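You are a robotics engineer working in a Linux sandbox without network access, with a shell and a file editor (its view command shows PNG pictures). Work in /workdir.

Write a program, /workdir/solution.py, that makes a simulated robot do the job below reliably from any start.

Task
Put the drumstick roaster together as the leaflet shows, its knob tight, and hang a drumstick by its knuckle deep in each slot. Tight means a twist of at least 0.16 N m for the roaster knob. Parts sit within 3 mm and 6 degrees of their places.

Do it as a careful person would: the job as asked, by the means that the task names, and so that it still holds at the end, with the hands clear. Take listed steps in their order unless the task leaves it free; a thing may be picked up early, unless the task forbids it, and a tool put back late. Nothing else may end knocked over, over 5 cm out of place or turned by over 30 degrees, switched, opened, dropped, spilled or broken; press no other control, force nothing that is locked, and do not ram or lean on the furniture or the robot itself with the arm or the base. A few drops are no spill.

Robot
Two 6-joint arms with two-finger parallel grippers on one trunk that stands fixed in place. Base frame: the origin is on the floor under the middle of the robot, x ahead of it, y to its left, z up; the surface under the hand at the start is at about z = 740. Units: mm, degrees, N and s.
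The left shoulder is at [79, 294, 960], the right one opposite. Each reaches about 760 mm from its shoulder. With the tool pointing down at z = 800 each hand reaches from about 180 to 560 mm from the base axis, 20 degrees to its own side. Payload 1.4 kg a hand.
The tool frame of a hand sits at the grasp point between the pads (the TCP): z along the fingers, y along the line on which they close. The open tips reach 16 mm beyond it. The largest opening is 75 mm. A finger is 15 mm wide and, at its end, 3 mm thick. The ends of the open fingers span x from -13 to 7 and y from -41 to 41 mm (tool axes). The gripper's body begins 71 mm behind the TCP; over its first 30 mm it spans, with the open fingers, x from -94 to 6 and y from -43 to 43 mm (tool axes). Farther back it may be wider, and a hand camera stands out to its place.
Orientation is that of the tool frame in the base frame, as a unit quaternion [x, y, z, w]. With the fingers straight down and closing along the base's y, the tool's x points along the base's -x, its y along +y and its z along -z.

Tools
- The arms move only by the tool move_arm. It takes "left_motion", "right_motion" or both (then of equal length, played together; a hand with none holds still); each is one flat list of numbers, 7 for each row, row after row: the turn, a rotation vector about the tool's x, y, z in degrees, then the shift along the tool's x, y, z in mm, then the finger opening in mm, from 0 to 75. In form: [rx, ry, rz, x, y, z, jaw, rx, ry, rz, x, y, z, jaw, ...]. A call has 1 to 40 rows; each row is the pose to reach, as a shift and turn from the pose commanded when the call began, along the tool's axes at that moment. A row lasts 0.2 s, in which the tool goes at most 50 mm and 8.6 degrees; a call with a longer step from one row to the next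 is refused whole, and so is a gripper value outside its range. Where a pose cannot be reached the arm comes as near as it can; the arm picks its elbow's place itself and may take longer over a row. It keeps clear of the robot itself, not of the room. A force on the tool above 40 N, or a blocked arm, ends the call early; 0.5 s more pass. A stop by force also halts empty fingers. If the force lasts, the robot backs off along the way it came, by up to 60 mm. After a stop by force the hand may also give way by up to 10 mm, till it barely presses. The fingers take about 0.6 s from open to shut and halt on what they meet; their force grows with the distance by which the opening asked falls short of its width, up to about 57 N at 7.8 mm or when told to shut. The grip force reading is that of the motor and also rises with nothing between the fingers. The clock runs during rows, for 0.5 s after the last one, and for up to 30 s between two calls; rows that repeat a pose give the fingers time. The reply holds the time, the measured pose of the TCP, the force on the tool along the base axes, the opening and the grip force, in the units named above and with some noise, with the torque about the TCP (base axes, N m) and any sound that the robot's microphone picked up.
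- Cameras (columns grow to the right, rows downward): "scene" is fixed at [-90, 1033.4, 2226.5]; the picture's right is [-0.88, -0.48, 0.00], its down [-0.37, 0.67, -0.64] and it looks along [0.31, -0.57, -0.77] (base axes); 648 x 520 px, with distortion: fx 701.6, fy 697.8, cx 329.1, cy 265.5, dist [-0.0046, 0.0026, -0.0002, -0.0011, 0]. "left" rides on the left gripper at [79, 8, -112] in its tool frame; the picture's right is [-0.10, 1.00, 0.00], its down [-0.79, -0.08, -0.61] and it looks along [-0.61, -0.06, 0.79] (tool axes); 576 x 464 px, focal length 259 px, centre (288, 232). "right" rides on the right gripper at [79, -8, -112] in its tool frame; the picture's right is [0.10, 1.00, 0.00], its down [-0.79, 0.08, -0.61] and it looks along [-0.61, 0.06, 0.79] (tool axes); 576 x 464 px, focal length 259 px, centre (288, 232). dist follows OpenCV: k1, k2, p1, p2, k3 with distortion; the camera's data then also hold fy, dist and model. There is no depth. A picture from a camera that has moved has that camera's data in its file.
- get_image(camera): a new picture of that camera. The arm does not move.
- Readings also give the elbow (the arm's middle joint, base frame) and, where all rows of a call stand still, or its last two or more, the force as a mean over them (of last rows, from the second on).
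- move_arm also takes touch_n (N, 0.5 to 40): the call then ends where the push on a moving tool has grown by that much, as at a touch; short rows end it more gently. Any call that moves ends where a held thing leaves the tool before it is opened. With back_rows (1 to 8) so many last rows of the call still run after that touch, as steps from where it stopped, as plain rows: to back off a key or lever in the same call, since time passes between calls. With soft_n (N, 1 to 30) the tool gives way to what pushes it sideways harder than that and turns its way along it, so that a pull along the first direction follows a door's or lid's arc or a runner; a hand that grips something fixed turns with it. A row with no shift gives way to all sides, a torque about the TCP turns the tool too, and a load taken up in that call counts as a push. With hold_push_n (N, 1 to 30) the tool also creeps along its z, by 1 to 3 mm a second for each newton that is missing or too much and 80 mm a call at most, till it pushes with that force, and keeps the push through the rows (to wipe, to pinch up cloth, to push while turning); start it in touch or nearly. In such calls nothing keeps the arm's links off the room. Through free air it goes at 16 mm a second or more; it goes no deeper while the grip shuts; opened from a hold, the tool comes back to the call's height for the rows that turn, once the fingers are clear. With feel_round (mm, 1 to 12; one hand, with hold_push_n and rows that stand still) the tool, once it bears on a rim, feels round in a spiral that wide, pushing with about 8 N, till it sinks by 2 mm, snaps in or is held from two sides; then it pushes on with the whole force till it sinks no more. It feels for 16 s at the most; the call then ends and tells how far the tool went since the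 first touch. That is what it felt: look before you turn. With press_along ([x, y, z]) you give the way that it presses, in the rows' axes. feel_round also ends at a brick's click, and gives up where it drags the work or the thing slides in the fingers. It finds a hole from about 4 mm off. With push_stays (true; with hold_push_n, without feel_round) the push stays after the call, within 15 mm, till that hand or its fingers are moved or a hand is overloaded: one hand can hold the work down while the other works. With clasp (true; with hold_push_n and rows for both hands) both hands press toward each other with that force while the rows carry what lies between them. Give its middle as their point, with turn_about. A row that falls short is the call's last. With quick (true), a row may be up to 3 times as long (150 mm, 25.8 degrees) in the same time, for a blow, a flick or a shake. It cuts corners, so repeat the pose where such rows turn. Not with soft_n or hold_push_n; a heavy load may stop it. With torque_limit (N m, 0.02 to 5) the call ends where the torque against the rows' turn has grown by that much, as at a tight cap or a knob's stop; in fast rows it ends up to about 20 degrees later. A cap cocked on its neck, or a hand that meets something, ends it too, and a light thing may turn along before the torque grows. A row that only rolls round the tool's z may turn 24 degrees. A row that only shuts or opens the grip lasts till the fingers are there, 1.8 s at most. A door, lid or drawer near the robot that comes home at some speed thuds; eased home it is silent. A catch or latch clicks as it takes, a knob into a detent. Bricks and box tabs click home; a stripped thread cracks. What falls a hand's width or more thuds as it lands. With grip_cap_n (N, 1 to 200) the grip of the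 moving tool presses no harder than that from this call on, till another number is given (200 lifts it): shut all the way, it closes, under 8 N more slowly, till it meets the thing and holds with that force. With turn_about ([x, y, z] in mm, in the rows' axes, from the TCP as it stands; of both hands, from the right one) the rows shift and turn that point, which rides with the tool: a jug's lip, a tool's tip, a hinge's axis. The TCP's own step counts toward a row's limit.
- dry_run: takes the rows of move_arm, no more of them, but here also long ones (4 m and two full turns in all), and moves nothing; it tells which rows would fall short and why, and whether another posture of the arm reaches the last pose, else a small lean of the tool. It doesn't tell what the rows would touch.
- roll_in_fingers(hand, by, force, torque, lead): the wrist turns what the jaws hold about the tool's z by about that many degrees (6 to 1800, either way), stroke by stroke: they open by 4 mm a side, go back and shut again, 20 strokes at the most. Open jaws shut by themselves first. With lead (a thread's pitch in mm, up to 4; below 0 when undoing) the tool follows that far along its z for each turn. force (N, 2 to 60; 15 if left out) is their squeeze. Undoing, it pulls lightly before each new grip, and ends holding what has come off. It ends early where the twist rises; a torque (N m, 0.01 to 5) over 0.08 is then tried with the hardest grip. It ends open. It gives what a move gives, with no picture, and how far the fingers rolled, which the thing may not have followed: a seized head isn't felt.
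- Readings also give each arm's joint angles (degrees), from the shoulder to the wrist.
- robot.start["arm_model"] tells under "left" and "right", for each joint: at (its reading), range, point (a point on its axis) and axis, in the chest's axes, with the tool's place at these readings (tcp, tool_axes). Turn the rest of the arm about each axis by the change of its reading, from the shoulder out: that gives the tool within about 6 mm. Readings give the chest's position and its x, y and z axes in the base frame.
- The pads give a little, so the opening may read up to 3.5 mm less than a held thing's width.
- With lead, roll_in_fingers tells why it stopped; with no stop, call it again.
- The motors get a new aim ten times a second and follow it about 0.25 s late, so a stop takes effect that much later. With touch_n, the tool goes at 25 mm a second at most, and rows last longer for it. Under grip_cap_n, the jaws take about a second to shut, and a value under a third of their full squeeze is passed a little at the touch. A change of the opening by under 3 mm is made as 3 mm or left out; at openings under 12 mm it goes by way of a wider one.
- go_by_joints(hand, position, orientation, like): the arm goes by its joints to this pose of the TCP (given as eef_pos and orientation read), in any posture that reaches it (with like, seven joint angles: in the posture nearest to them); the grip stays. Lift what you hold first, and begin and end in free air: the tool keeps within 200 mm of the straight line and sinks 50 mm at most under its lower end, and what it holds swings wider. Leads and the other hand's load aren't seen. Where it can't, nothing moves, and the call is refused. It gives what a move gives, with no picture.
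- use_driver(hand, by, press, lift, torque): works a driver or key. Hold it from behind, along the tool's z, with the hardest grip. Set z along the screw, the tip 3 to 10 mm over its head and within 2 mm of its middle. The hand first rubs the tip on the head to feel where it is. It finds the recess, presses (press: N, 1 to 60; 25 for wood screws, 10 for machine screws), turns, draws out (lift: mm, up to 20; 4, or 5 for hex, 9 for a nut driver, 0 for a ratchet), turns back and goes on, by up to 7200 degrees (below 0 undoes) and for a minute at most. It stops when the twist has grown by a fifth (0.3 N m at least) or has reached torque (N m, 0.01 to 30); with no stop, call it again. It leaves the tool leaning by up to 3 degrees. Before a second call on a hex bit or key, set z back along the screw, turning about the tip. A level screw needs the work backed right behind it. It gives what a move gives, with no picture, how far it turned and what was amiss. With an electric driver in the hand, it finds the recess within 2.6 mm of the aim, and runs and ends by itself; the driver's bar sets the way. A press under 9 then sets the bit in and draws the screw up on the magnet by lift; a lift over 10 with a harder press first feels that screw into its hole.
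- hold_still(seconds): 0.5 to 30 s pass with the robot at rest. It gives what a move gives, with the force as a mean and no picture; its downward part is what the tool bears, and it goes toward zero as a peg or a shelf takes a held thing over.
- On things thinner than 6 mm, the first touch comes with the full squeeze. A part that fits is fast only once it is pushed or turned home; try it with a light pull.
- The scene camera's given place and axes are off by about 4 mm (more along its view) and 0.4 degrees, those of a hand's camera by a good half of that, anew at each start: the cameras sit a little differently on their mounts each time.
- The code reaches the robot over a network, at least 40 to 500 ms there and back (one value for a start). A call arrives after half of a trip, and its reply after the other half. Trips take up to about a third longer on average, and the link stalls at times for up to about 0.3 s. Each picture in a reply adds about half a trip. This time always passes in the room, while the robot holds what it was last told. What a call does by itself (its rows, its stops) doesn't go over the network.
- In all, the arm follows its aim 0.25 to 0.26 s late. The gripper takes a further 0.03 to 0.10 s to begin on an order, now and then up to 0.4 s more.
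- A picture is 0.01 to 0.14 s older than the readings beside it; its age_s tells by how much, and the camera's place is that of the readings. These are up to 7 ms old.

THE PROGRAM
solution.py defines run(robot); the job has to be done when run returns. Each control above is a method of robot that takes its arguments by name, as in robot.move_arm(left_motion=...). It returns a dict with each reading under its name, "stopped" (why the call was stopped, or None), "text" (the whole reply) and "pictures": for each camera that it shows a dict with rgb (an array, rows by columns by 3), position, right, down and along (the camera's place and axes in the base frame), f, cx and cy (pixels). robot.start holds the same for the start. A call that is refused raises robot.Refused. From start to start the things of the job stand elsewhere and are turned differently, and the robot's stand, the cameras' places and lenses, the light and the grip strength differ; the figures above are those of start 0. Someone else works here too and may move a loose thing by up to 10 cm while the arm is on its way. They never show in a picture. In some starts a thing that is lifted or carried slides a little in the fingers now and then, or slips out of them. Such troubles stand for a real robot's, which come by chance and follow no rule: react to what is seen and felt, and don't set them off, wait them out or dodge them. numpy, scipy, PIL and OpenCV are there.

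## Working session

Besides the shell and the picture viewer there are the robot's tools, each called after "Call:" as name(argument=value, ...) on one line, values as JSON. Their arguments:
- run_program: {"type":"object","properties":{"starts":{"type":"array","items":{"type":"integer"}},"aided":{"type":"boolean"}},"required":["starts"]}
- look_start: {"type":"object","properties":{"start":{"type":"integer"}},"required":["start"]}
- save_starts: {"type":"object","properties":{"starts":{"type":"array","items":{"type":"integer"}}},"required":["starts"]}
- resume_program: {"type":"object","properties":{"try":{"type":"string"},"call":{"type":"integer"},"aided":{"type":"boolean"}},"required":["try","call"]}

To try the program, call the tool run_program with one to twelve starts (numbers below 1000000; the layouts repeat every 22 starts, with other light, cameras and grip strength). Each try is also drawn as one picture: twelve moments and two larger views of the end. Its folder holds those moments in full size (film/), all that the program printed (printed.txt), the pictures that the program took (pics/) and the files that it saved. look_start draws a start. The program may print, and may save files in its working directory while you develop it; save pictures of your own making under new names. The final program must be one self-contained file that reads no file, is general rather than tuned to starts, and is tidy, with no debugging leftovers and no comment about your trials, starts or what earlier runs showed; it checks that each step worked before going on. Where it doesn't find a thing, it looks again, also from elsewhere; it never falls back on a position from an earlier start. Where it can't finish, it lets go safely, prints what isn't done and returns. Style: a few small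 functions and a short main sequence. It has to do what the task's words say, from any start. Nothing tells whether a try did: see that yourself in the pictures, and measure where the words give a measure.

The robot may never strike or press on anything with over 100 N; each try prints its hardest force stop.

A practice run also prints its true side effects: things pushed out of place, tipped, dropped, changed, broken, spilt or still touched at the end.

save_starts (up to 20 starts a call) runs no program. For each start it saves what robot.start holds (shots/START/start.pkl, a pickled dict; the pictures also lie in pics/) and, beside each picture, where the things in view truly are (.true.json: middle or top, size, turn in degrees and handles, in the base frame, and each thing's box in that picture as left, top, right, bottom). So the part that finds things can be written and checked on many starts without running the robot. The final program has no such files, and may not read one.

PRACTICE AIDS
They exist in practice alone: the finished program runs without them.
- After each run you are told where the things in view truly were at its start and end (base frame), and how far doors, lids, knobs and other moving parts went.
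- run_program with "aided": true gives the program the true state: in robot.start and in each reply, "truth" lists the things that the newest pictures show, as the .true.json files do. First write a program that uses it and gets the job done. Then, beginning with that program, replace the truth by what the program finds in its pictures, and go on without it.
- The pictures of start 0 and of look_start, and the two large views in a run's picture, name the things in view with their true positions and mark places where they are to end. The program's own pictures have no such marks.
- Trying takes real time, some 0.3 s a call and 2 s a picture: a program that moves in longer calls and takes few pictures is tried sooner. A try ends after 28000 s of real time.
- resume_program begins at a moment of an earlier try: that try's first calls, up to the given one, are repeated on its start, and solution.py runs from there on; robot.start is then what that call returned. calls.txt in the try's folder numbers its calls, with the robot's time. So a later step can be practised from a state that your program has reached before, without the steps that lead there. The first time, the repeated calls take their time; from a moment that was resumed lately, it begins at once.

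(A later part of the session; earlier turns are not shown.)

```bash
cd /workdir; cat src/c_parts.py src/d_kin.py
```

```text
# ---------------------------------------------------------------- the things of the job

def wheel_outline():
    half = [(59.7, 7.5), (81.3, 7.5), (86.2, 11.8), (84.1, 22.5)]
    slot = [(x, -y) for x, y in half[::-1]] + half + [87 * level(22.5)[:2]]
    return np.vstack([np.array(slot) @ turn(UP * 45 * k)[:2, :2].T for k in range(8)])


PAN = Shape("roaster pan", 130, 36,
            Turned([(-9, 0), (98, 0), (105, 20), (100, 20), (93, 4), (-9, 4)]),
            Prism(square(24, 50, 116), 14, 19), Prism(square(24, 50, -116), 14, 19), Frame(27, 19.7, 4, 34.5))
POST = Shape("roaster post", 17, 181, Prism(square(14.7), 0, 167),
             Turned([(-9, 31.5), (17, 31.5), (17, 33.7), (-9, 33.7)]),
             Turned([(-9, 160), (3.2, 160), (3.2, 181), (-9, 181)]), mass=0.1)
CUP = Shape("smoke cup", 28, 32, Turned(
    [(11.5, 0), (28, 0), (28, 32), (24.9, 32), (24.9, 4), (14.9, 4), (14.9, 23.5), (11.5, 23.5)]), mass=0.05)
LID = Shape("smoke cup lid", 29, 21, Turned(
    [(11.5, 0), (24.6, 0), (24.6, 6.5), (29, 6.5), (29, 9), (17, 9), (17, 21), (11.5, 21)]), mass=0.05)
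TUBE = Shape("spacer tube", 15.5, 70, Turned([(11.55, 0), (15.45, 0), (15.45, 70), (11.55, 70)]), mass=0.03)
WHEEL = Shape("slotted wheel", 87, 18, Prism(wheel_outline(), 0, 4), Frame(31.7, 16.3, 4, 18), mass=0.2)
KNOB = Shape("roaster knob", 19, 26, Turned(
    [(-9, 0), (12.7, 0), (12.7, 8.2), (18.6, 8.2), (18.7, 20), (14.5, 23.2), (9, 25.3), (4, 26), (-9, 26)]), mass=0.02)
DRUMSTICK = Shape("drumstick", 22.5, 122, Turned(
    [(-9, 0), (4, 0.3), (12, 3), (17.2, 9), (21, 18), (22.3, 28), (22.3, 38), (19.3, 52), (14, 66), (8.9, 78), (6.7, 86),
     (6, 100), (6.9, 102.2), (9.8, 105), (11.6, 108.4), (11.9, 112), (10.8, 115.8), (8.5, 118.8), (5, 121), (-9, 122)]), mass=0.1)
HOLDER = Shape("post holder", 64, 38, Prism(square(90), 0, 8), Frame(42.7, 19.5, 8, 38))
REST = Shape("wheel rest", 57, 12, Prism(square(80), 0, 12))
TRAY = Shape("tray", 209, 12, Frame(300, 290, 0, 12, 290 / 300))
LEAFLET = Shape("leaflet", 225, 260, Hull(
    [(x, y, z) for y in (-200, 200) for x, z in ((-98, 0), (58, 260), (100, 0))], [(0, 1), (3, 4), (0, 3), (1, 4)]))
TRUNK = Body(Shape("trunk", 600, 900, block((-200, -500, 0), (150, 500, 170)), block((-200, -130, 0), (120, 130, 900))),
             pose(TABLE * UP))

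# Cuts through a finger from its tip back: z, its thickness, and the x of its edge away from the camera.
FINGER = np.array([(14.1, 2.2, -6.8), (-0.4, 5.3, -17.9), (-15.9, 8.6, -28.5), (-34, 16.9, -39.2), (-51.4, 23.7, -52), (-66, 24, -85)])


def finger_corners(side, opening, cuts=FINGER):
    """For each cut: the finger's corners on its pad, then those on its back."""
    return np.array([[(x, side * (opening / 2 + y), z) for y in (0, thick) for x in (6.45, far)] for z, thick, far in cuts])


def gripper(opening):
    fingers = [finger_corners(side, opening) for side in (1, -1)]
    return Shape("gripper", 130, 16, *[Hull(f[:3].reshape(-1, 3), [(2, 10), (1, 5), (5, 9)]) for f in fingers],
                 *[Hull(f[2:5].reshape(-1, 3), [(2, 6), (6, 10), (1, 5)]) for f in fingers],
                 *[Hull(f[4:].reshape(-1, 3)) for f in fingers],
                 block((-94, -50, -101), (9, 50, -60)), block((-80, -45, -200), (0, 45, -101)), bottom=-200)


def hand_balls(opening):
    """Rows of centre and radius that outline the hand with its camera, in the tool's frame."""
    heights = np.r_[15.5, 10:-70:-9]
    cuts = np.c_[heights, *[np.interp(-heights, -FINGER[:, 0], FINGER[:, k]) for k in (1, 2)]]
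    corners = np.array([finger_corners(side, opening, cuts) for side in (1, -1)]).reshape(-1, 2, 3)
    fingers = np.linspace(corners[:, 0], corners[:, 1], 4).reshape(-1, 3)
    rail = np.array(list(itertools.product(np.linspace(-86, -2, 6), np.linspace(-40, 40, 5), (-75, -93), [8])))
    rest = [(-44, 0, -125, 36), (-44, 0, -165, 36), (85, 0, -120, 21), (15, 0, -135, 10), (35, 0, -130, 10), (55, 0, -125, 10)]
    return np.vstack([np.c_[fingers, np.zeros(len(fingers))], rail, rest])


# ---------------------------------------------------------------- kinematics

# From each joint to the next and on to the TCP, with the upper arm upright and the rest stretched ahead.
LINKS = np.array([(20, 0, 0), (0, 0, 264), (245, 0, 60), (74, 0, 0), (0, 0, 0), (166.3, 0, -44)])
JOINT_AXES = [2, 1, 1, 1, 2, 0]
TOOL_AXES = np.array([(0, 0, 1), (0, 1, 0), (-1, 0, 0)])
LIMITS = np.array([(-120, 120), (-88, 118), (-88, 85), (-88, 88), (-88, 88), (-118, 118)])
LINK_MASSES = np.array([1.4, 1.0, 0.45, 0.4, 0.65])
# What makes an arm differ from its readings, as (mean, spread): the joints' zeros, their
# give per N m, their play under gravity, and the shift and turn of the camera on its mount.
ARM_ERRORS = np.array([(0, 1.5), (0, 0.5), (0, 0.5), (0, 2.5), (0, 2), (0, 3),
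                       (0, 0.001), (0.05, 0.02), (0.05, 0.03), (0.45, 0.3), (0.7, 0.4), (0.5, 0.1),
                       (0, 0.001), (0, 0.02), (0, 0.02), (0.1, 0.05), (0.1, 0.1), (0.25, 0.15),
                       (0, 1.9), (0, 1.9), (0, 1.9), (0, 0.2), (0, 0.2), (0, 0.2)])
SWING_PLAY = 0.13


def picture_pose(picture):
    axes = np.c_[picture["right"], picture["down"], picture["along"]]
    return pose(picture["position"], Rotation.from_matrix(axes).as_matrix())


def read_pose(reply, side):
    return pose(reply[side + "_eef_pos"], Rotation.from_quat(reply[side + "_orientation"]).as_matrix())


def joint_room(angles):
    """How far the joints are from the nearest limit; below zero where the pose is out of reach."""
    return np.nan_to_num(np.minimum(angles - LIMITS[:, 0], LIMITS[:, 1] - angles).min(-1), nan=-99)


class Chain:
    """An arm's joints: where its readings put the tool, and where the tool truly is."""

    def __init__(self, start, side):
        chest = pose(start["chest position"], np.array(start["chest axes"]).T)
        first, second = apply(chest, start["arm_model"][side]["point"][:2])
        self.base = np.r_[first[:2], second[2]]
        self.mount = inverse(read_pose(start, side)) @ picture_pose(start["pictures"][side])
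        self.errors, self.spreads = ARM_ERRORS.T.copy()
        self.expected, self.frame = self.errors.copy(), np.eye(4)

    def forward(self, angles):
        """The tool's pose, and a point and the direction of each joint's axis."""
        axes, points, directions = np.eye(3), [self.base + 0 * angles[..., :3]], []
        for k, (link, axis) in enumerate(zip(LINKS, JOINT_AXES)):
            axes = axes @ turn(angles[..., k, None] * np.eye(3)[axis])
            directions.append(axes[..., axis])
            points.append(points[-1] + axes @ link)
        points, directions = np.stack(points, -2), np.stack(directions, -2) @ self.frame[:3, :3].T
        return self.frame @ pose(points[..., 6, :], axes @ TOOL_AXES), apply(self.frame, points[..., :6, :]), directions

    def as_read(self, angles):
        return inverse(self.frame) @ self.forward(angles)[0]

    def from_read(self, tool):
        return self.solve(self.frame @ tool)

    def solve(self, tool):
        """The joint angles for poses of the tool; not numbers where there are none."""
        tool = inverse(self.frame) @ tool
        axes = tool[..., :3, :3] @ TOOL_AXES.T
        wrist = tool[..., :3, 3] - axes @ LINKS[5] - self.base
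        swing = np.arctan2(wrist[..., 1], wrist[..., 0])
        rest = turn(-swing[..., None] / RAD * UP) @ axes
        pitch = np.arctan2(-rest[..., 2, 0], rest[..., 0, 0])
        out = np.hypot(wrist[..., 0], wrist[..., 1]) - LINKS[0, 0] - LINKS[3, 0] * np.cos(pitch)
        up = wrist[..., 2] + LINKS[3, 0] * np.sin(pitch)
        upper, fore = norm(LINKS[1:3], axis=1)
        cosine = (out ** 2 + up ** 2 - upper ** 2 - fore ** 2) / (2 * upper * fore)
        fold = np.arccos(np.where(abs(cosine) < 0.985, cosine, np.nan))
        shoulder = np.arctan2(out, up) - np.arctan2(fore * np.sin(fold), upper + fore * np.cos(fold))
        elbow = fold - np.arctan2(LINKS[2, 0], LINKS[2, 2])
        return np.stack([swing, shoulder, elbow, pitch - shoulder - elbow, np.arcsin(np.clip(rest[..., 1, 0], -1, 1)),
                         np.arctan2(-rest[..., 1, 2], rest[..., 1, 1])], -1) / RAD

    def slopes(self, angles, point):
        """How a point on the tool shifts, and the tool turns, with each joint."""
        _, points, axes = self.forward(angles)
        return np.hstack([np.cross(axes, point - points) * RAD, axes]).T

    def error_terms(self, angles, load):
        """What each joint's zero, give and play get multiplied by, with `load` kg in the hand."""
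        tool, points, axes = self.forward(angles)
        centres = [points[1:3].mean(0), points[2:4].mean(0), points[4], apply(tool, (-44, 0, -131))]
        centres, masses = np.array(centres + [apply(tool, (-40, 0, -80)), tool[:3, 3]]), np.r_[LINK_MASSES, load]
        carried = np.triu(np.ones((6, 6)), -1) * masses
        moments = carried @ centres - carried.sum(1)[:, None] * points
        torques = (np.cross(moments, -UP) * axes).sum(1) * 9.81e-3
        return np.array([np.ones(6), torques, np.tanh(torques / 0.05)])

    def bend(self, angles, load):
        """By how much the true joint angles exceed the read ones."""
        return (self.errors[:18].reshape(3, 6) * self.error_terms(angles, load)).sum(0)

    def camera(self, tool):
        return tool @ self.mount @ pose(self.errors[18:21], turn(self.errors[21:]))
```

```bash
cd /workdir; cat src/e_view.py src/f_fit.py
```

```text
# ---------------------------------------------------------------- pictures

class View:
    """A hand camera's picture and the pose that it was taken from."""

    def __init__(self, picture, chain, angles, swing, opening, load=0):
        self.rgb, self.focal = picture["rgb"], picture["f"]
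        self.centre = np.array([picture["cx"], picture["cy"]]) - 0.5
        self.chain, self.angles, self.load, self.gripper = chain, angles, load, gripper(opening)
        self.slack = np.r_[-SWING_PLAY * swing, np.zeros(5)]
        self.spread = VIEW_SPREAD
        self.from_readings()

    def from_readings(self):
        self.true_angles = self.angles + self.chain.bend(self.angles, self.load) + self.slack
        self.pose = self.chain.camera(self.chain.forward(self.true_angles)[0])

    @property
    def eye(self):
        return self.pose[:3, 3]

    @property
    def hand(self):
        return Body(self.gripper, self.pose @ inverse(self.chain.camera(np.eye(4))))

    def project(self, points):
        local = (points - self.eye) @ self.pose[:3, :3]
        return local[..., :2] / np.maximum(local[..., 2:], 1e-3) * self.focal + self.centre

    def rays(self, pixels):
        return unit(np.c_[(pixels - self.centre) / self.focal, np.ones(len(pixels))]) @ self.pose[:3, :3].T

    def slopes(self, points):
        """How the points' pixels change as the points move."""
        local = (points - self.eye) @ self.pose[:3, :3]
        flat = np.concatenate([np.tile(np.eye(2), (len(local), 1, 1)), -local[:, :2, None] / local[:, 2:, None]], 2)
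        return flat @ self.pose[:3, :3].T * (self.focal / local[:, 2, None, None])

    def inside(self, pixels, margin=3):
        return ((pixels > margin) & (pixels < np.array(self.rgb.shape[1::-1]) - 1 - margin)).all(-1)

    def free_mask(self):
        """The pixels that the hand doesn't cover."""
        mask, hand = np.ones(self.rgb.shape[:2], np.uint8), self.hand
        for solid in hand.shape.solids:
            corners = apply(hand.pose, np.maximum(solid.corners, (-999, -999, -140)))
            cv2.fillConvexPoly(mask, cv2.convexHull(np.int32(np.clip(self.project(corners), -4000, 4000))), 0)
        return cv2.erode(mask, np.ones((9, 9)), borderValue=0)

    def logs(self):
        return cv2.GaussianBlur(np.log(self.rgb.astype(np.float32) + 14), (0, 0), 0.6)

    def tints(self):
        """Each pixel's redness, blueness and lightness, as compared with the green table."""
        tints = cv2.GaussianBlur(self.logs, (0, 0), 1) @ np.float32([(1, 0, 0), (-1, -1, 1), (0, 1, 0)])
        green = (tints[..., 0] < -0.1) & (tints[..., 1] < -0.1) & (abs(tints[..., 0] - tints[..., 1]) < 0.25)
        return tints - np.float32(np.median(tints[green], axis=0) if green.sum() > 2000 else (-0.3, -0.3, 4.7))

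    def field(self):
        """For each pixel: its edge's strength along the doubled direction, whether it is free, and whether it stands out."""
        channels = self.logs @ np.float32([(1 / 3, 0.35, 0.2), (1 / 3, -0.35, 0.2), (1 / 3, 0, -0.4)])
        dx, dy = (cv2.Sobel(channels, cv2.CV_32F, k, 1 - k, scale=1 / 8) for k in (1, 0))
        xx, yy, xy = (cv2.GaussianBlur((a * b).sum(2), (0, 0), 1.2) for a, b in ((dx, dx), (dy, dy), (dx, dy)))
        free, power = self.free_mask(), xx + yy + 0.025 ** 2
        odd = cv2.dilate(np.uint8((self.tints[..., 0] > 0.15) | (power > 0.04 ** 2)), np.ones((7, 7)))
        return np.float32(np.dstack([(xx - yy) / power, 2 * xy / power, 1 + 0 * xx, odd]) * free[..., None])


def lookup(image, pixels):
    """The image's values at pixels of any layout."""
    flat = np.float32(pixels).reshape(-1, 2)
    padded = np.resize(flat, (len(flat) // 1024 + 1, 1024, 2))
    values = cv2.remap(image, padded, None, cv2.INTER_LINEAR, borderMode=cv2.BORDER_REPLICATE)
    return values.reshape(-1, *image.shape[2:])[:len(flat)].reshape(pixels.shape[:-1] + image.shape[2:])


def twist_slopes(slopes, arms):
    """Slopes by a point's shift, widened to slopes by a shift and turn about a centre `arms` away."""
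    return np.concatenate([slopes, -slopes @ cross_matrix(arms) * RAD], -1)


# ---------------------------------------------------------------- self-calibration

def find_features(view):
    sift = cv2.SIFT_create(contrastThreshold=0.012, enable_precise_upscale=True)
    keys, words = sift.detectAndCompute(cv2.cvtColor(view.rgb, cv2.COLOR_RGB2GRAY), view.free_mask())
    pixels = np.array([key.pt for key in keys]).reshape(-1, 2)
    words = np.zeros((0, 128), np.float32) if words is None else words
    return pixels, np.sqrt(words / words.sum(1, keepdims=True)), np.array([key.size for key in keys])


def match_features(views, features, tolerance):
    """Index pairs of features that look alike and whose rays pass within the tolerance (radians)."""
    firsts = np.cumsum([0] + [len(f[0]) for f in features])
    for i, j in itertools.combinations(range(len(views)), 2):
        if norm(views[i].eye - views[j].eye) < 15 or min(len(features[k][0]) for k in (i, j)) < 10:
            continue
        rays, others = (views[k].rays(features[k][0]) for k in (i, j))
        apart = abs(unit(np.cross(rays, views[j].eye - views[i].eye)) @ others.T)
        alike = features[i][1] @ features[j][1].T * (apart < max(tolerance, 0.03))
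        rows, best = np.arange(len(rays)), alike.argmax(1)
        second, first = np.partition(alike, -2, axis=1)[:, -2:].T
        good = (alike.argmax(0)[best] == rows) & (1 - first < 0.55 * (1 - second)) & (first > 0.9)
        rows = rows[good & (apart[rows, best] < tolerance)]
        if tolerance > 0.03 and len(rows) > 10:
            flat = [(features[k][0][r] - views[k].centre) / views[k].focal for k, r in ((i, rows), (j, best[rows]))]
            agree = cv2.findEssentialMat(*flat, np.eye(3), cv2.RANSAC, 0.999, 1 / views[i].focal)[1]
            rows = rows[:0] if agree is None else rows[agree.ravel() > 0]
        if len(rows) > 10:
            yield np.c_[firsts[i] + rows, firsts[j] + best[rows]]


def find_landmarks(views, features, tolerance):
    """Points seen in several views: their places, and view, point, pixel and spread of each sighting."""
    pairs = np.vstack([np.zeros((0, 2), int), *match_features(views, features, tolerance)])
    view = np.repeat(np.arange(len(views)), [len(f[0]) for f in features])
    pixels, sizes = (np.concatenate([f[k] for f in features]) for k in (0, 2))
    point = connected_components(coo_matrix((np.ones(len(pairs)), pairs.T), (len(view),) * 2), False)[1]
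    eyes = np.array([v.eye for v in views])[view]
    rays = np.vstack([v.rays(f[0]) for v, f in zip(views, features)])
    across = np.eye(3) - rays[:, :, None] * rays[:, None]
    places = np.linalg.solve(sum_by(point, across) + 1e-9 * np.eye(3), sum_by(point, across @ eyes[:, :, None]))[..., 0]
    depth = ((places[point] - eyes) * rays).sum(1)
    astray = (depth < 150) | (norm(unit(places[point] - eyes) - rays, axis=1) > 2 * tolerance)
    good = (np.bincount(point) >= 3) & (np.bincount(point, astray) == 0)
    keep = good[point]
    return places[good], view[keep], np.cumsum(good)[point[keep]] - 1, pixels[keep], 0.2 + 0.04 * sizes[keep]


def sum_by(index, values, count=None):
    sums = np.zeros((count or index.max() + 1,) + values.shape[1:])
    np.add.at(sums, index, values)
    return sums


def camera_slopes(view):
    """How the camera shifts and turns with each of the arm's errors."""
    by_joint = view.chain.slopes(view.true_angles, view.eye)
    terms = view.chain.error_terms(view.angles, view.load)
    return np.hstack([by_joint * term for term in terms] + [block_diag(*[view.pose[:3, :3]] * 2)])


def adjust(views, chains, landmarks, blur):
    """Bundle adjustment of the arms' errors, a small own error of each view, and the landmarks."""
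    places, view, point, pixels, spread = landmarks
    count, size = len(views), len(ARM_ERRORS)
    spreads = np.concatenate([chain.spreads for chain in chains] + [view.spread for view in views])
    own = np.zeros((count, 6))
    for step in range(10):
        gaps, slopes = np.zeros((len(view), 2, 1)), np.zeros((len(view), 2, 6))
        mixing = np.hstack([np.zeros((6 * count, size * len(chains))), np.eye(6 * count)])
        for k, v in enumerate(views):
            v.from_readings()
            v.pose, seen, first = moved(v.pose, own[k, :3], own[k, 3:]), places[point[view == k]], size * chains.index(v.chain)
            gaps[view == k, :, 0] = v.project(seen) - pixels[view == k]
            slopes[view == k] = -twist_slopes(v.slopes(seen), seen - v.eye)
            mixing[6 * k:6 * k + 6, first:first + size] = camera_slopes(v)
        scale = 2 * spread + blur * 0.5 ** step
        weighted = slopes.transpose(0, 2, 1) / (spread ** 2 * (1 + (gaps ** 2).sum((1, 2)) / scale ** 2))[:, None, None]
        blocks, pulls = weighted @ slopes, weighted @ gaps
        loose = np.linalg.inv(sum_by(point, blocks[:, :3, :3]) + 1e-7 * np.eye(3))
        links = sum_by(point * count + view, -blocks[:, :, :3], len(places) * count).reshape(len(places), -1, 3)
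        point_pulls = sum_by(point, -pulls[:, :3])
        stiff = block_diag(*sum_by(view, blocks, count)) - np.tensordot(links @ loose, links, ([0, 2], [0, 2]))
        pull = sum_by(view, pulls, count).ravel() - (links @ loose @ point_pulls).sum(0).ravel()
        state = np.concatenate([chain.errors - chain.expected for chain in chains] + [own.ravel()])
        change = -np.linalg.solve(mixing.T @ stiff @ mixing + np.diag(spreads ** -2.0), mixing.T @ pull + state / spreads ** 2)
        places -= (loose @ (point_pulls + (mixing @ change @ links)[..., None]))[..., 0]
        own += change[size * len(chains):].reshape(-1, 6)
        for k, chain in enumerate(chains):
            chain.errors += change[size * k:size * k + size]


def calibrate(views):
    """Work out the arms' errors from overlapping pictures; gives the landmarks."""
    features, chains = [find_features(view) for view in views], list(dict.fromkeys(v.chain for v in views))
    for tolerance in (0.15, 0.02, 0.006):
        landmarks = find_landmarks(views, features, tolerance)
        if len(landmarks[0]) < 30:
            break
        adjust(views, chains, landmarks, 100 * tolerance)
    return landmarks[0]




# ---------------------------------------------------------------- fitting shapes to pictures

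VIEW_SPREAD = np.repeat([0.5, 0.1], 3)
DICE = np.random.default_rng(1)


class Trace:
    """The edges that a view should show of a body, and the contrast found across each."""
    STEP = 0.5

    def __init__(self, view, body, scenery, reach):
        points, directions = body.edges(view.eye, max(1.5, 3 * norm(view.eye - body.middle) / view.focal))
        keep = view.inside(view.project(points))
        if body.shape.name != "fingers":
            keep[keep] = in_sight(points[keep], view.eye, [body, view.hand] + [b for b in scenery if b is not body])
        self.view, self.points = view, points[keep]
        self.pixels, slopes = view.project(self.points), view.slopes(self.points)
        along = unit((slopes @ directions[keep, :, None])[..., 0])
        self.normals = along[:, ::-1] * (1, -1)
        across = self.normals[:, None] @ slopes
        self.by_body = twist_slopes(across, self.points - body.place)[:, 0]
        self.by_view = -twist_slopes(across, self.points - view.eye)[:, 0]
        self.offsets = np.arange(-reach, reach + 0.1, self.STEP)
        wider = np.arange(-reach - 0.5, reach + 0.6, self.STEP)[:, None]
        strip = self.pixels[:, None] + wider * self.normals[:, None]
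        colours = sum(lookup(view.logs, strip + shift * along[:, None]) for shift in (-1.3, 0, 1.3)) / 3
        self.change = colours[:, 2:] - colours[:, :-2]
        self.contrast = np.hypot(self.change.mean(2), 0.7 * self.change.std(2))
        self.strength = self.contrast ** 2 / (self.contrast ** 2 + 0.035 ** 2)

    def nearest(self, expected, width):
        """The offset and the strength of the best edge near each expected offset."""
        inner, rows = self.contrast[:, 1:-1], np.arange(len(self.contrast))
        peaks = (inner >= self.contrast[:, :-2]) & (inner > self.contrast[:, 2:])
        worth = peaks * np.sqrt(inner) * np.exp(-0.5 * ((self.offsets[1:-1] - expected[:, None]) / width) ** 2)
        best = worth.argmax(1) + 1
        before, top, after = (self.contrast[rows, best + k] for k in (-1, 0, 1))
        fine = np.clip((after - before) / np.maximum(4 * top - 2 * (before + after), 1e-6), -0.5, 0.5)
        return self.offsets[best] + fine * self.STEP, self.strength[rows, best] * peaks.any(1)

    def support(self):
        """For each point, how well an edge in the picture bears it out."""
        offset, strength = self.nearest(np.zeros(len(self.points)), 1)
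        return strength * np.exp(-0.5 * (offset / 0.7) ** 2)


def search(body, views, scenery, spread):
    """Move the body, within the spread (a 6 x 6 root), to where its edges meet the most contrast."""
    nearest = min(norm(v.eye - body.middle) / v.focal for v in views)
    wander = norm(spread[:3], 2) + norm(spread[3:], 2) * RAD * body.shape.reach
    traces = [Trace(v, body, scenery, int(np.clip(2.5 * wander / nearest, 4, 40))) for v in views]
    slopes = np.vstack([t.by_body for t in traces]) @ spread / Trace.STEP
    if len(slopes) < 10:
        return
    some = DICE.permutation(len(slopes))[:400]
    strength, slopes = np.vstack([np.sqrt(t.strength * np.minimum(t.contrast / 0.15, 1)) for t in traces])[some], slopes[some]
    width, size = strength.shape[1], max(np.median(norm(slopes, axis=1)), 1)
    tries = np.vstack([np.zeros(6), DICE.normal(size=(3000, 6)) * 1.2])
    for blur in np.geomspace(max(size / 4, 1.5), 1, 5):
        table = gaussian_filter1d(strength, blur) - 0.7 * gaussian_filter1d(strength, 4 * blur + 4)
        table[:, [0, -1]] = 0
        index = np.clip(np.float32(tries) @ np.float32(slopes.T) + width / 2, 0, width - 1).astype(np.int32)
        scores = table.ravel()[index + np.arange(len(slopes)) * width].mean(1) - 0.002 * (tries ** 2).sum(1)
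        best = tries[np.argsort(-scores)[:30]]
        shape = np.linalg.cholesky(np.linalg.inv(slopes.T @ slopes / len(slopes) / blur ** 2 + 4 * np.eye(6)))
        tries = np.vstack([best, np.repeat(best, 40, 0) + 0.6 * DICE.normal(size=(1200, 6)) @ shape.T])
    change = spread @ best[0]
    body.pose = moved(body.pose, change[:3], change[3:])


def refine(bodies, views, scenery, priors):
    """Fit the bodies, and a small own error of each view, to the edges nearest to them."""
    origins, count = [v.pose for v in views], len(bodies)
    things, means = [*bodies, *views], [mean for mean, _ in priors] + origins
    trust = block_diag(*[np.linalg.inv(root @ root.T) for _, root in priors], *[np.diag(v.spread ** -2.0) for v in views])
    for widths in ((2, 1.6, 1.3), (1.2, 1, 0.9, 0.8)):
        traces, slopes = [], []
        for (i, body), (j, view) in itertools.product(enumerate(bodies), enumerate(views, count)):
            traces.append(Trace(view, body, scenery + bodies, 5))
            slopes.append(np.zeros((len(traces[-1].points), 6 * len(things))))
            slopes[-1][:, 6 * i:6 * i + 6], slopes[-1][:, 6 * j:6 * j + 6] = traces[-1].by_body, traces[-1].by_view
        state = np.concatenate([difference(mean, thing.pose) for mean, thing in zip(means, things)])
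        change, stacked = np.zeros(len(state)), np.vstack(slopes)
        for width in widths:
            offsets, strengths = np.hstack([t.nearest(s @ change, width) for t, s in zip(traces, slopes)])
            weights = strengths / (1 + ((offsets - stacked @ change) / (0.5 * width)) ** 2) ** 2
            stiffness = stacked.T * weights @ stacked + trust
            change = np.linalg.solve(stiffness, stacked.T * weights @ offsets - trust @ state)
        for thing, step in zip(things, change.reshape(-1, 6)):
            thing.pose = moved(thing.pose, step[:3], step[3:])
    doubt = np.linalg.inv(stiffness)
    for i, body in enumerate(bodies):
        support = np.concatenate([Trace(v, body, scenery + bodies, 3).support() for v in views])
        body.support, body.shown = support.sum() / (len(support) + 10), len(support)
        body.doubt = doubt[6 * i:6 * i + 6, 6 * i:6 * i + 6]
    for view, origin in zip(views, origins):
        view.fitted, view.pose = view.pose, origin


def calibrate_mount(views):
    """Work out where a camera sits on its hand, from the fingers in its pictures."""
    chain, shifts = views[0].chain, []
    for view in views:
        hand, root = view.hand, np.diag([1.9, 1.9, 1.9, 0.1, 0.1, 0.1])
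        fingers = Body(Shape("fingers", 60, 16, *hand.shape.solids[:4], bottom=-50), hand.pose)
        search(fingers, [view], [], root)
        refine([fingers], [view], [], [(hand.pose, root)])
        seen = inverse(fingers.pose) @ view.fitted
        shifts.append((inverse(chain.mount) @ seen)[:3, 3])
    chain.errors[18:21] = chain.expected[18:21] = np.median(shifts, axis=0)
    chain.spreads[18:21] = 0.4
```

```bash
cd /workdir; cat src/g_arm.py src/h_cell.py src/i_find.py
```

```text
# ---------------------------------------------------------------- an arm

OPEN = 75
FRICTION = np.array([0.22, 0.5, 0.5, 0.4, 0.3, 0.3])   # by how much each joint trails its command


class Arm:
    """Moves an arm to true poses, making up for its errors and for the friction in its joints."""

    def __init__(self, robot, side):
        self.robot, self.side, self.chain = robot, side, Chain(robot.start, side)
        self.outward = np.sign(self.chain.base[1])
        self.command, self.opening = read_pose(robot.start, side), OPEN
        self.droop, self.drag = np.zeros(6), np.zeros(6)
        self.held = self.hold = None
        self.note(robot.start)

    @property
    def load(self):
        return self.held.shape.mass if self.held else 0

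    @property
    def angles(self):
        return self.read + self.chain.bend(self.read, self.load) - np.eye(6)[0] * SWING_PLAY * self.drag

    @property
    def tool(self):
        return self.chain.forward(self.angles)[0]

    def note(self, reply):
        self.read = self.chain.from_read(read_pose(reply, self.side))
        self.width, self.force = reply[self.side + "_grip_width"], np.array(reply[self.side + "_wrist_force"])
        self.torque = np.array(reply[self.side + "_torque"])
        if self.held:
            self.held.pose = self.tool @ self.hold

    def send(self, commands, **options):
        """Play commanded poses, one to a row."""
        for first in range(0, len(commands), 40):
            steps = inverse(self.command) @ commands[first:first + 40]
            rows = np.c_[turn_vector(steps), steps[:, :3, 3], np.full(len(steps), self.opening)]
            reply = self.robot.move_arm(**{self.side + "_motion": rows.round(4).ravel().tolist()}, **options)
            self.note(reply)
            if reply["stopped"]:
                self.command = self.chain.as_read(self.read + self.droop)
                raise Trouble(f"the {self.side} arm was stopped: {reply['stopped']}")
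            self.command = commands[first:first + 40][-1]

    def play(self, path, free=True, rest=1):
        """Go through true joint angles, one set to a row. In free air, learn how far the joints droop."""
        commands, last = [], self.angles
        for angles in path:
            self.drag = np.where(abs(angles - last) > 0.015, np.sign(angles - last), self.drag)
            last = np.where(abs(angles - last) > 0.015, angles, last)
            read = angles - self.chain.bend(angles - self.chain.errors[:6], self.load) + np.eye(6)[0] * SWING_PLAY * self.drag
            commands.append(np.clip(read + self.droop + FRICTION * self.drag, *LIMITS.T))
        self.send(self.chain.as_read(np.array(commands + commands[-1:] * rest)))
        if free:
            self.droop = commands[-1] - self.read - FRICTION * self.drag

    def follow(self, corners, pace=30, **options):
        """Go by way of these joint angles, at `pace` mm a row, easing in and out."""
        corners = np.vstack([self.angles, corners])
        fine = np.vstack([np.linspace(a, b, 12, endpoint=False) for a, b in zip(corners, corners[1:])] + [corners[-1]])
        tools = self.chain.forward(fine)[0]
        turns = norm(turn_vector(inverse(tools[:-1]) @ tools[1:]), axis=1)
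        way = np.r_[0, np.cumsum(np.maximum(norm(np.diff(tools[:, :3, 3], axis=0), axis=1) / pace, turns / min(6, pace / 2)) + 1e-6)]
        count = int(way[-1] + min(way[-1], 2)) + 1
        steps = np.minimum(np.minimum(np.arange(count, 0, -1), np.arange(1, count + 1)), 3)
        marks = np.cumsum(steps) / steps.sum() * way[-1]
        self.play(np.array([np.interp(marks, way, column) for column in fine.T]).T, **options)

    def solve(self, tools):
        angles = self.chain.solve(tools)
        if np.min(joint_room(angles - self.chain.errors[:6])) < 0.5:
            raise Trouble(f"a pose is beyond the {self.side} arm's reach")
        return angles

    def slide(self, *tools, pace=12, **options):
        """Go through these poses of the tool in straight lines."""
        stops = [self.tool, *tools]
        self.follow(self.solve(np.vstack([between(a, b, np.arange(1, 7) / 6) for a, b in zip(stops, stops[1:])])), pace, **options)

    def settle(self, tool, within=0.5):
        """Go to a pose nearby, again and again till the tool is there."""
        for _ in range(4):
            gap = difference(self.tool, tool)
            if norm(gap[:3]) < within and norm(gap[3:]) < within:
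                break
            self.slide(tool)

    def grip(self, opening, force=200):
        self.opening = opening
        self.send(self.command[None], grip_cap_n=force)

    def look(self):
        picture = self.robot.get_image(camera=self.side)["pictures"][self.side]
        self.read = self.chain.from_read(picture_pose(picture) @ inverse(self.chain.mount))
        if self.held:
            self.held.pose = self.tool @ self.hold
        return View(picture, self.chain, self.read, self.drag[0], self.width, self.load)

    def balls(self, angles, opening=None):
        """Centres and radii of balls that outline the arm, for each set of joint angles."""
        tools, joints, axes = self.chain.forward(angles)
        hand = hand_balls(self.width if opening is None else opening)
        links = np.concatenate([np.linspace(joints[:, k], joints[:, k + 1], 6, axis=1) for k in (1, 2, 3)]
                               + [joints[:, 4:5] + 45 * axes[:, 4:5]], 1)[:, 3:]
        return np.concatenate([apply(tools, hand[:, :3]), links], 1), np.r_[hand[:, 3], np.full(links.shape[1], 42)]


# ---------------------------------------------------------------- the work place

def gaps_to(bodies, centres, radii, most=40):
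    """The least gap between the balls and the bodies or the table, for each set of centres."""
    gaps = np.minimum(centres[..., 2] - TABLE - radii, most)
    radii = np.broadcast_to(radii, gaps.shape)
    for body in bodies:
        near = ((centres - body.middle) ** 2).sum(-1) < (body.shape.reach + most + radii) ** 2
        if near.any():
            gaps[near] = np.minimum(gaps[near], body.distance(centres[near]) - radii[near])
    return gaps.min(-1)


class Cell:
    """The two arms and what is known of the things around them."""

    def __init__(self, robot):
        self.arms = self.left, self.right = Arm(robot, "left"), Arm(robot, "right")
        self.things = []

    def other(self, arm):
        return self.left if arm is self.right else self.right

    def scenery(self, *but):
        return [thing for thing in self.things if thing not in but]

    def clearance(self, arm, angles, opening=None, but=(), carrying=None):
        """How far the arm, with what it carries as (body, hold), stays from everything else."""
        body, hold = carrying or (arm.held, arm.hold)
        bodies, (centres, radii) = self.scenery(body, *but) + [TRUNK], arm.balls(angles, opening)
        gaps = gaps_to(bodies, centres, radii)
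        if body:
            gaps = np.minimum(gaps, gaps_to(bodies, apply(arm.chain.forward(angles)[0] @ hold, body.shape.skin), 0))
        others, widths = self.other(arm).balls(self.other(arm).angles[None])
        big = radii > 9
        apart = norm(centres[:, big, None] - others[0, widths > 9], axis=-1) - radii[big, None] - widths[widths > 9]
        tips = [norm(c[:, 0, None] - o[0, w > 9], axis=-1).min(1) - 90 for c, o, w in ((centres, others, widths),)]
        return np.min([gaps, apart.min((1, 2)) - 40, *tips], axis=0)

    def route(self, arm, goal, margin=18):
        """Joint angles to go by, so as to reach the goal clear of everything."""
        ends = np.array([arm.angles, goal])
        end_tools, end_gaps = arm.chain.forward(ends)[0], self.clearance(arm, ends)

        def clear(first, second):
            angles = np.linspace(first, second, int(abs(second - first).max() / 1.5) + 2)
            gone = norm(arm.chain.forward(angles)[0][:, None, :3, 3] - end_tools[:, :3, 3], axis=-1)
            return np.all(self.clearance(arm, angles) >= np.minimum(margin, (end_gaps - 1 + 0.15 * gone).min(1)))

        if clear(*ends):
            return ends[1:]
        for count in (150, 600):
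            shares = DICE.choice([0, 1, 0.25, 0.5, 0.75], count, p=[0.3, 0.3, 0.1, 0.2, 0.1])[:, None]
            tools = arm.chain.forward(ends[0] + shares * (ends[1] - ends[0]))[0]
            shifts = (DICE.normal(size=(count, 3)) * (60, 60, 50) + (-25, 0, 70)) * DICE.uniform(0.3, 1.8, (count, 1))
            nodes = arm.chain.solve(moved(tools, shifts))
            nodes = nodes[joint_room(nodes - arm.chain.errors[:6]) > 3]
            nodes = np.vstack([ends, nodes[self.clearance(arm, nodes) > margin + 3]])
            costs, checked = norm((nodes[:, None] - nodes) * (1.5, 1.5, 1.5, 0.7, 0.5, 0.4), axis=-1) + 5, set()
            for _ in range(count):
                before, order = dijkstra(costs, indices=0, return_predecessors=True)[1], [1]
                while before[order[0]] >= 0:
                    order.insert(0, before[order[0]])
                if order[0] != 0:
                    break
                for a, b in zip(order, order[1:]):
                    if (a, b) not in checked and not clear(nodes[a], nodes[b]):
                        costs[a, b] = costs[b, a] = 0
                        break
                    checked.add((a, b))
                else:
                    return nodes[order[1:]]
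        raise Trouble(f"there is no clear way for the {arm.side} arm")

    def go(self, arm, tool, pace=30):
        arm.follow(self.route(arm, arm.solve(tool)), pace)


def station(arm, swing, radius, height, pitch, yaw=0, roll=0):
    """A pose of the tool about the arm's shoulder; angles count outward."""
    swing, yaw, roll = arm.outward * np.array([swing, yaw, roll])
    return pose(arm.chain.base * (1, 1, 0) + radius * level(swing) + (TABLE + height) * UP, aim(pitch, swing + yaw, roll))


def park(cell, arm):
    cell.go(arm, station(arm, 40, 300, 260, 20))


# ---------------------------------------------------------------- finding things

def template(shape, sector):
    """Some points and directions of the edges that show from a sector round the shape."""
    if sector not in shape.templates:
        body, eye = Body(shape, np.eye(4)), shape.middle + aim(*np.multiply(sector, 15))[:, 2] * (350 + shape.reach)
        points, directions = body.edges(eye, max(3, shape.reach / 15))
        seen = np.flatnonzero(in_sight(points, eye, [body]))
        seen = seen[np.linspace(0, len(seen) - 1, min(len(seen), 64)).astype(int)]
        shape.templates[sector] = points[seen], directions[seen]
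    return shape.templates[sector]


def match_template(shape, rest, spots, view):
    """For the shape, resting so, at each spot: the summed edge strength and the share of it in view."""
    middles = spots + apply(rest, shape.middle)
    toward = unit(view.eye - middles) @ rest[:3, :3]
    sectors = np.c_[np.arccos(-toward[:, 2]) / RAD, heading(toward.T)] / 15
    sectors[:, 1] *= np.isin(sectors[:, 0].round(), (0, 12), invert=True)
    sectors, sums = sectors.round().astype(int) @ (100, 1) + 50, np.zeros((len(spots), 2))
    live = view.inside(view.project(middles), -shape.reach / 3) & (norm(view.eye - middles, axis=1) < 620 + shape.reach)
    for sector in np.unique(sectors[live]):
        rows = np.flatnonzero(live & (sectors == sector))
        points, directions = template(shape, (sector // 100, sector % 100 - 50))
        points, directions = apply(rest, points), directions @ rest[:3, :3].T
        along = unit((view.slopes(points + spots[rows].mean(0)) @ directions[..., None])[..., 0])
        doubled = np.c_[along[:, 1] ** 2 - along[:, 0] ** 2, -2 * along[:, 0] * along[:, 1]]
        local = np.float32((spots[rows] - view.eye) @ view.pose[:3, :3])[:, None] + np.float32(points @ view.pose[:3, :3])
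        found = lookup(view.field, local[..., :2] * (view.focal / np.maximum(local[..., 2:], 1)) + np.float32(view.centre))
        sums[rows] = np.c_[found[..., :2].reshape(len(rows), -1) @ np.float32(doubled).ravel(), found[..., 2].sum(1)] / len(points)
    return sums * (400 / np.maximum(norm(view.eye - middles, axis=1), 300))[:, None] ** 2


def candidates(shape, rests, views, spots, count):
    """The poses at which the shape best matches the pictures, each well apart from the others."""
    found = []
    for rest in rests:
        busy = spots
        for point in apply(rest, np.outer((0.5, 0.95, 0.15), UP * shape.height)):
            free, odd = sum(lookup(v.field, v.project(busy + point))[:, 2:] for v in views).T
            busy = busy[(odd > 0.55 * free) & (free > 0.5)] if shape.radius < 100 or shape is PAN else busy
        strength, shown = sum(match_template(shape, rest, busy, v) for v in views).T
        scores = strength / (shown + 0.2)
        found += [(scores[k], moved(rest, busy[k])) for k in np.argsort(-scores)[:150]]
    poses, middles = [], np.zeros((0, 6))
    for _, where in sorted(found, key=lambda f: -f[0]):
        ends = apply(where, [(0, 0, 0), UP * shape.height]).ravel()
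        if len(poses) < count and np.all(norm(middles - ends, axis=1) > 0.3 * shape.reach + 6):
            poses.append(where)
            middles = np.vstack([middles, ends])
    return poses


def best_views(views, body, count=5):
    shown = [v for v in views if lookup(v.field, v.project(apply(body.pose, body.shape.skin)))[:, 2].mean() > 0.5]
    return sorted(shown, key=lambda v: norm(v.eye - body.middle))[:count]


def fit(body, views, scenery, spread):
    """Fit a body to the pictures, near the pose that it has; `spread` tells how far that may be off."""
    spread, start = np.diag(spread) if np.ndim(spread) == 1 else spread, body.pose
    if views:
        search(body, views, scenery, spread)
        search(body, views, scenery, spread / 3)
        refine([body], views, scenery, [(start, spread)])
    return body


def grid(low, high, step):
    return np.array(list(itertools.product(np.arange(low[0], high[0], step), np.arange(low[1], high[1], step), [TABLE])))


def upright(period=None, step=6, height=0):
    return pose(UP * height, spin(np.arange(0, period or 1, step)))


def lying(foot, top, length, step=6):
    """Poses of a thing on its side, with its axis this high at its foot and its top."""
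    axes = aim(90 + np.arcsin((top - foot) / length) / RAD, np.arange(0, 360, step), 180)
    return pose(UP * foot - axes[:, :, 2] * (length / 2, length / 2, 0), axes)
```

```bash
cd /workdir; cat dev/env.py dev/tail.py dev/build.sh dev/x1.py dev/t15.py dev/t9.py; grep -n "def survey" -B12 -A30 runs/012_start3/solution.py; ls runs runs/012_start3
```

```text
import sys,pickle,glob,json,time,os
exec(compile(''.join(open(f).read() for f in sorted(glob.glob('/workdir/src/*.py'))+['/workdir/dev/tail.py']),'/tmp/all.py','exec'))
open('/tmp/all.py','w').write(''.join(open(f).read() for f in sorted(glob.glob('/workdir/src/*.py'))+['/workdir/dev/tail.py']))
sys.path.insert(0,'/workdir/dev')
from mont import mont
_LOG=sys.stdout
Chain.frame=np.eye(4)
load=_load
def truth(s):
    T={}
    for k in (s%22,s%22+22):
      for f in glob.glob(f'/workdir/shots/{k}/pics/*.true.json'):
        for t in json.load(open(f))['things']: T[(t['name'],tuple(t['centre']))]=t
    return list(T.values())
def root(*a): return np.diag(np.array(a,float))
class Mock:
    class Refused(Exception): pass
    def __init__(s,n):
        s.start=pickle.load(open(f'/workdir/shots/{n}/start.pkl','rb')); s.T={k:read_pose(s.start,k) for k in('left','right')}; s.w={'left':75,'right':75}; s.t=0; s.n=0; s.pics=0
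        s.ch={k:Chain(s.start,k) for k in s.T}
    def reply(s):
        r={'stopped':None,'text':'','time':s.t}
        for k,T in s.T.items(): r.update({k+'_eef_pos':T[:3,3],k+'_orientation':Rotation.from_matrix(T[:3,:3]).as_quat(),k+'_grip_width':s.w[k],k+'_wrist_force':[0,0,0],k+'_torque':[0,0,0],k+'_gripper_force':0})
        return r
    def move_arm(s,**k):
        s.n+=1
        for side in s.T:
            if side+'_motion' in k:
                R=np.array(k[side+'_motion']).reshape(-1,7); P=pose(R[:,3:6],turn(R[:,:3])); Q=np.concatenate([np.eye(4)[None],P]); D=inverse(Q[:-1])@Q[1:]
                assert len(R)<=40 and norm(D[:,:3,3],axis=1).max()<=50 and norm(turn_vector(D),axis=1).max()<=8.6,(norm(D[:,:3,3],axis=1).max(),norm(turn_vector(D),axis=1).max())
                s.T[side]=s.T[side]@P[-1]; s.w[side]=R[-1,6]; s.t+=len(R)*.2+.8
        return s.reply()
    def get_image(s,camera):
        s.pics+=1; C=s.T[camera]@s.ch[camera].mount
        return {'text':'','pictures':{camera:{**s.start['pictures'][camera],'position':C[:3,3],'right':C[:3,0],'down':C[:3,1],'along':C[:3,2]}}}
def draw(view,bodies,around=None,size=None,out=420,scenery=(),fitted=True,plain=False):
    keep=view.pose
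    if fitted and hasattr(view,'fitted'): view.pose=view.fitted
    b=bodies[0]; c=view.project(b.middle if around is None else np.array(around,float)); r=size or b.shape.reach*1.1
    r=r*view.focal/max(20,((b.middle if around is None else around)-view.eye)@view.pose[:3,2]); k=out/(2*r)
    M=np.array([[-k,0,out/2+k*c[0]],[0,-k,out/2+k*c[1]]])
    im=cv2.warpAffine(view.rgb[:,:,::-1].copy(),M,(out,out),flags=cv2.INTER_CUBIC); im=(255*(im/255.)**0.6).astype(np.uint8)
    for b in ([] if plain else bodies):
        t=Trace(view,b,[*scenery,*bodies],3)
        for p,s in zip(t.pixels,t.support()):
            q=M@np.r_[p,1]; cv2.circle(im,(int(q[0]*16),int(q[1]*16)),18,(0,255,255) if s>0.35 else (255,0,255),-1,cv2.LINE_AA,4)
    view.pose=keep
    return im
def near(views,p,n=3): 
    vs=[v for v in views if v.inside(v.project(p),20) and in_sight(p[None],v.eye,[v.hand])[0]]
    return sorted(vs,key=lambda v:norm(v.eye-p))[:n]
def defaults(f):
    import inspect; return {k:v.default for k,v in inspect.signature(f).parameters.items()}
NAMES={'roaster pan':PAN,'roaster post':POST,'smoke cup':CUP,'smoke cup lid':LID,'spacer tube':TUBE,'slotted wheel':WHEEL,'roaster knob':KNOB,'post holder':HOLDER,'sheet pan':TRAY}
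def true_bodies(s):
    return {NAMES[t['name']]:Body(NAMES[t['name']],pose((*t['centre'][:2],t['foot_top_z'][0]),spin(t['yaw']))) for t in truth(s) if t['name'] in NAMES and t['tilt']<2}

# ======== dev tail
import pickle as _pk, sys as _sys, time as _time, os as _os, io as _io, traceback as _tb
np.set_printoptions(precision=2,suppress=True,linewidth=190)
_G=globals()
class _P(_pk.Pickler):
    def persistent_id(s,o):
        if isinstance(o,_Rec): return ('robot',)
        if isinstance(o,Shape):
            for k,v in _G.items():
                if v is o and k.isupper(): return ('g',k)
        if isinstance(o,type) and _G.get(o.__name__) is o and o.__module__==Arm.__module__: return ('g',o.__name__)
    def reducer_override(s,o):
        t=type(o)
        if t.__module__==Arm.__module__ and _G.get(t.__name__) is t:
            d=dict(o.__dict__)
            if t is View: d.pop('logs',0); d.pop('tints',0); d.pop('field',0)
            if t is Shape: d['templates']={}
            return (object.__new__,(t,),d)
        return NotImplemented
def _dump(o,f):
    with open(f,'wb') as h: _P(h).dump(o)
def _load(f,robot=None):
    class U(_pk.Unpickler):
        def persistent_load(s,i): return robot if i[0]=='robot' else _G[i[1]]
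    return U(open(f,'rb')).load()
class _Rec:
    def __init__(s,robot):
        s.r=robot; s.start=robot.start; s.Refused=robot.Refused; s.n=0; s.last=robot.start; s.t=robot.start.get('time',0); s.truth=robot.start.get('truth'); s.f=open('rec.pkl','wb'); _pk.dump(('start',{},dict(robot.start)),s.f)
    def __getattr__(s,name):
        def call(**k):
            r=getattr(s.r,name)(**k); s.n+=1; s.last=r; s.t=r.get('time',s.t); s.truth=r.get('truth') or s.truth
            _pk.dump((name,k,dict(r)),s.f); s.f.flush()
            if 'sound' in r['text'] or 'heard' in r['text']: log('SOUND',[l for l in r['text'].split('\n') if 'sound' in l or 'heard' in l])
            return r
        return call
_LOG=None; _R=None
def log(*a):
    global _LOG
    if _LOG is None: _LOG=open('log.txt','w')
    print(f'[{_R.n} {_R.t:.0f}s {_time.process_time():.0f}c]' if _R else '',*[round(float(x),2) if isinstance(x,(float,np.floating)) else x for x in a],file=_LOG,flush=True)
def checkpoint(cell,tag):
    _dump((cell,tag,_R.n),f'cp_{_R.n}.pkl'); log('CHECKPOINT',tag,'call',_R.n)
def _begin(robot,cp=None):
    global _R
    _R=_Rec(robot)
    if cp:
        cell,tag,_R.n=_load(cp,_R); return cell
    return Cell(_R)
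#!/bin/bash
# build.sh experiment.py : source parts + dev tail + experiment
cd /workdir; cat src/*.py dev/tail.py $1 > solution.py; python -m py_compile solution.py && wc -l solution.py
def run(robot):
    cell=_begin(robot)
    views,marks=survey(cell); log(len(marks))
    for a in cell.arms: log(a.chain.errors)
    _dump((cell,views,marks),'survey.pkl'); checkpoint(cell,'survey')
from env import *
s=int(sys.argv[1]); cell,views,marks=load(glob.glob(f'runs/01[02]_start{s}/survey.pkl')[0])
T={t['name']:t for t in truth(s)}
def tint(b,vs):
    o=[]
    for v in vs:
        P=apply(b.pose,b.shape.middle+(b.shape.skin-b.shape.middle)*.75); P=P[lookup(v.field,v.project(P))[:,2]>.9]; o.append(lookup(v.tints,v.project(P)))
    return np.median(np.vstack(o),0) if o else 0
def show(sh,rests,step,n=3,sp=(3,3,2,.3,.3,3),lo=(230,-820),hi=(790,560)):
    t=time.time(); C=candidates(sh,rests,views,grid(lo,hi,step),n); t1=time.time()-t; out=[]
    for P in C:
        b=Body(sh,P); vs=best_views(views,b); fit(b,vs,[],sp); out.append(b); print('  ',sh.name,b.middle.round(),round(tilt(b.pose)),'sup',round(b.support,2),tint(b,vs))
    print(round(t1,1),round(time.time()-t-t1,1),T.get(sh.name,{}).get('centre')); return max(out,key=lambda b:b.support)
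pan=show(PAN,upright(180,20,-6),6,2,(4,4,4,.5,.5,8))
F=pose(UP*(TABLE-pan.place[2]))
for a in cell.arms: a.chain.frame=F
for v in views: v.from_readings()
show(WHEEL,upright(90,5,12),5,2,(3,3,2,2,2,3)); show(TRAY,upright(180,3),6,2); 
show(LEAFLET,upright(360,3)[np.r_[-12:13]],8,2,(8,8,1,.1,.1,2),(650,-400),(950,200))
show(HOLDER,upright(90,8),4)
for sh in (CUP,LID,TUBE,KNOB): show(sh,upright(),3)
show(POST,upright(90,18),3)
if s in (3,9): show(POST,lying(18,7,181,4),3)
show(DRUMSTICK,lying(29,14,122,10),4,11,(3,3,2,3,3,4))
from env import *
import env
env.calibrate=lambda v:[]; env.calibrate_mount=lambda v:0; env.FRICTION=FRICTION*0
for n in range(0,40,3):
    r=Mock(n); c=Cell(r); t=time.time(); survey(c); print(n,r.n,round(r.t),r.pics,round(time.time()-t,1),end='; ')
905-
906-def park(cell, arm):
907-    cell.go(arm, station(arm, 40, 300, 260, 20))
908-
909-
910-# ---------------------------------------------------------------- finding things
911-
912-STATIONS = [(48, 300, 250, 8, 0, 0), (42, 380, 260, 32, -35, 0), (22, 250, 270, 0, 0, -30), (12, 370, 250, 30, 30, 10),
913-            (-8, 270, 250, 4, 0, 30), (-12, 380, 270, 36, -25, -15), (-38, 300, 250, 6, 0, -15), (-42, 400, 250, 30, 30, 10),
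914-            (-48, 420, 280, 40, -10, 25)]
915-
916-
917:def survey(cell):
918-    """Look over the table from well above it, and calibrate the arms on these pictures."""
919-    cell.things = [Body(Shape("unknown", 1000, 190, block((230, -900, 0), (900, 900, 185))), pose(TABLE * UP))]
920-    views = []
921-    for arm in cell.arms:
922-        park(cell, arm)
923-    for arm in cell.arms:
924-        own = []
925-        for where in STATIONS[2 if arm is cell.left else 0:]:
926-            cell.go(arm, station(arm, *where))
927-            own.append(arm.look())
928-        park(cell, arm)
929-        calibrate_mount(own)
930-        views += own
931-    cell.things = []
932-    return views, calibrate(views)
933-
934-
935-
936-# ======== dev tail
937-import pickle as _pk, sys as _sys, time as _time, os as _os, io as _io, traceback as _tb
938-np.set_printoptions(precision=2,suppress=True,linewidth=190)
939-_G=globals()
940-class _P(_pk.Pickler):
941-    def persistent_id(s,o):
942-        if isinstance(o,_Rec): return ('robot',)
943-        if isinstance(o,Shape):
944-            for k,v in _G.items():
945-                if v is o and k.isupper(): return ('g',k)
946-        if isinstance(o,type) and _G.get(o.__name__) is o and o.__module__==Arm.__module__: return ('g',o.__name__)
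947-    def reducer_override(s,o):
runs:
002_start1
004_start0
005_start0
006_start0
006_start7
007_start0
008_start0
009_start0
010_start0
011_start0
012_start19
012_start2
012_start3
012_start9

runs/012_start3:
calls.txt
cp_36.pkl
film
film.png
log.txt
pics
printed.txt
rec.pkl
solution.py
survey.pkl
```

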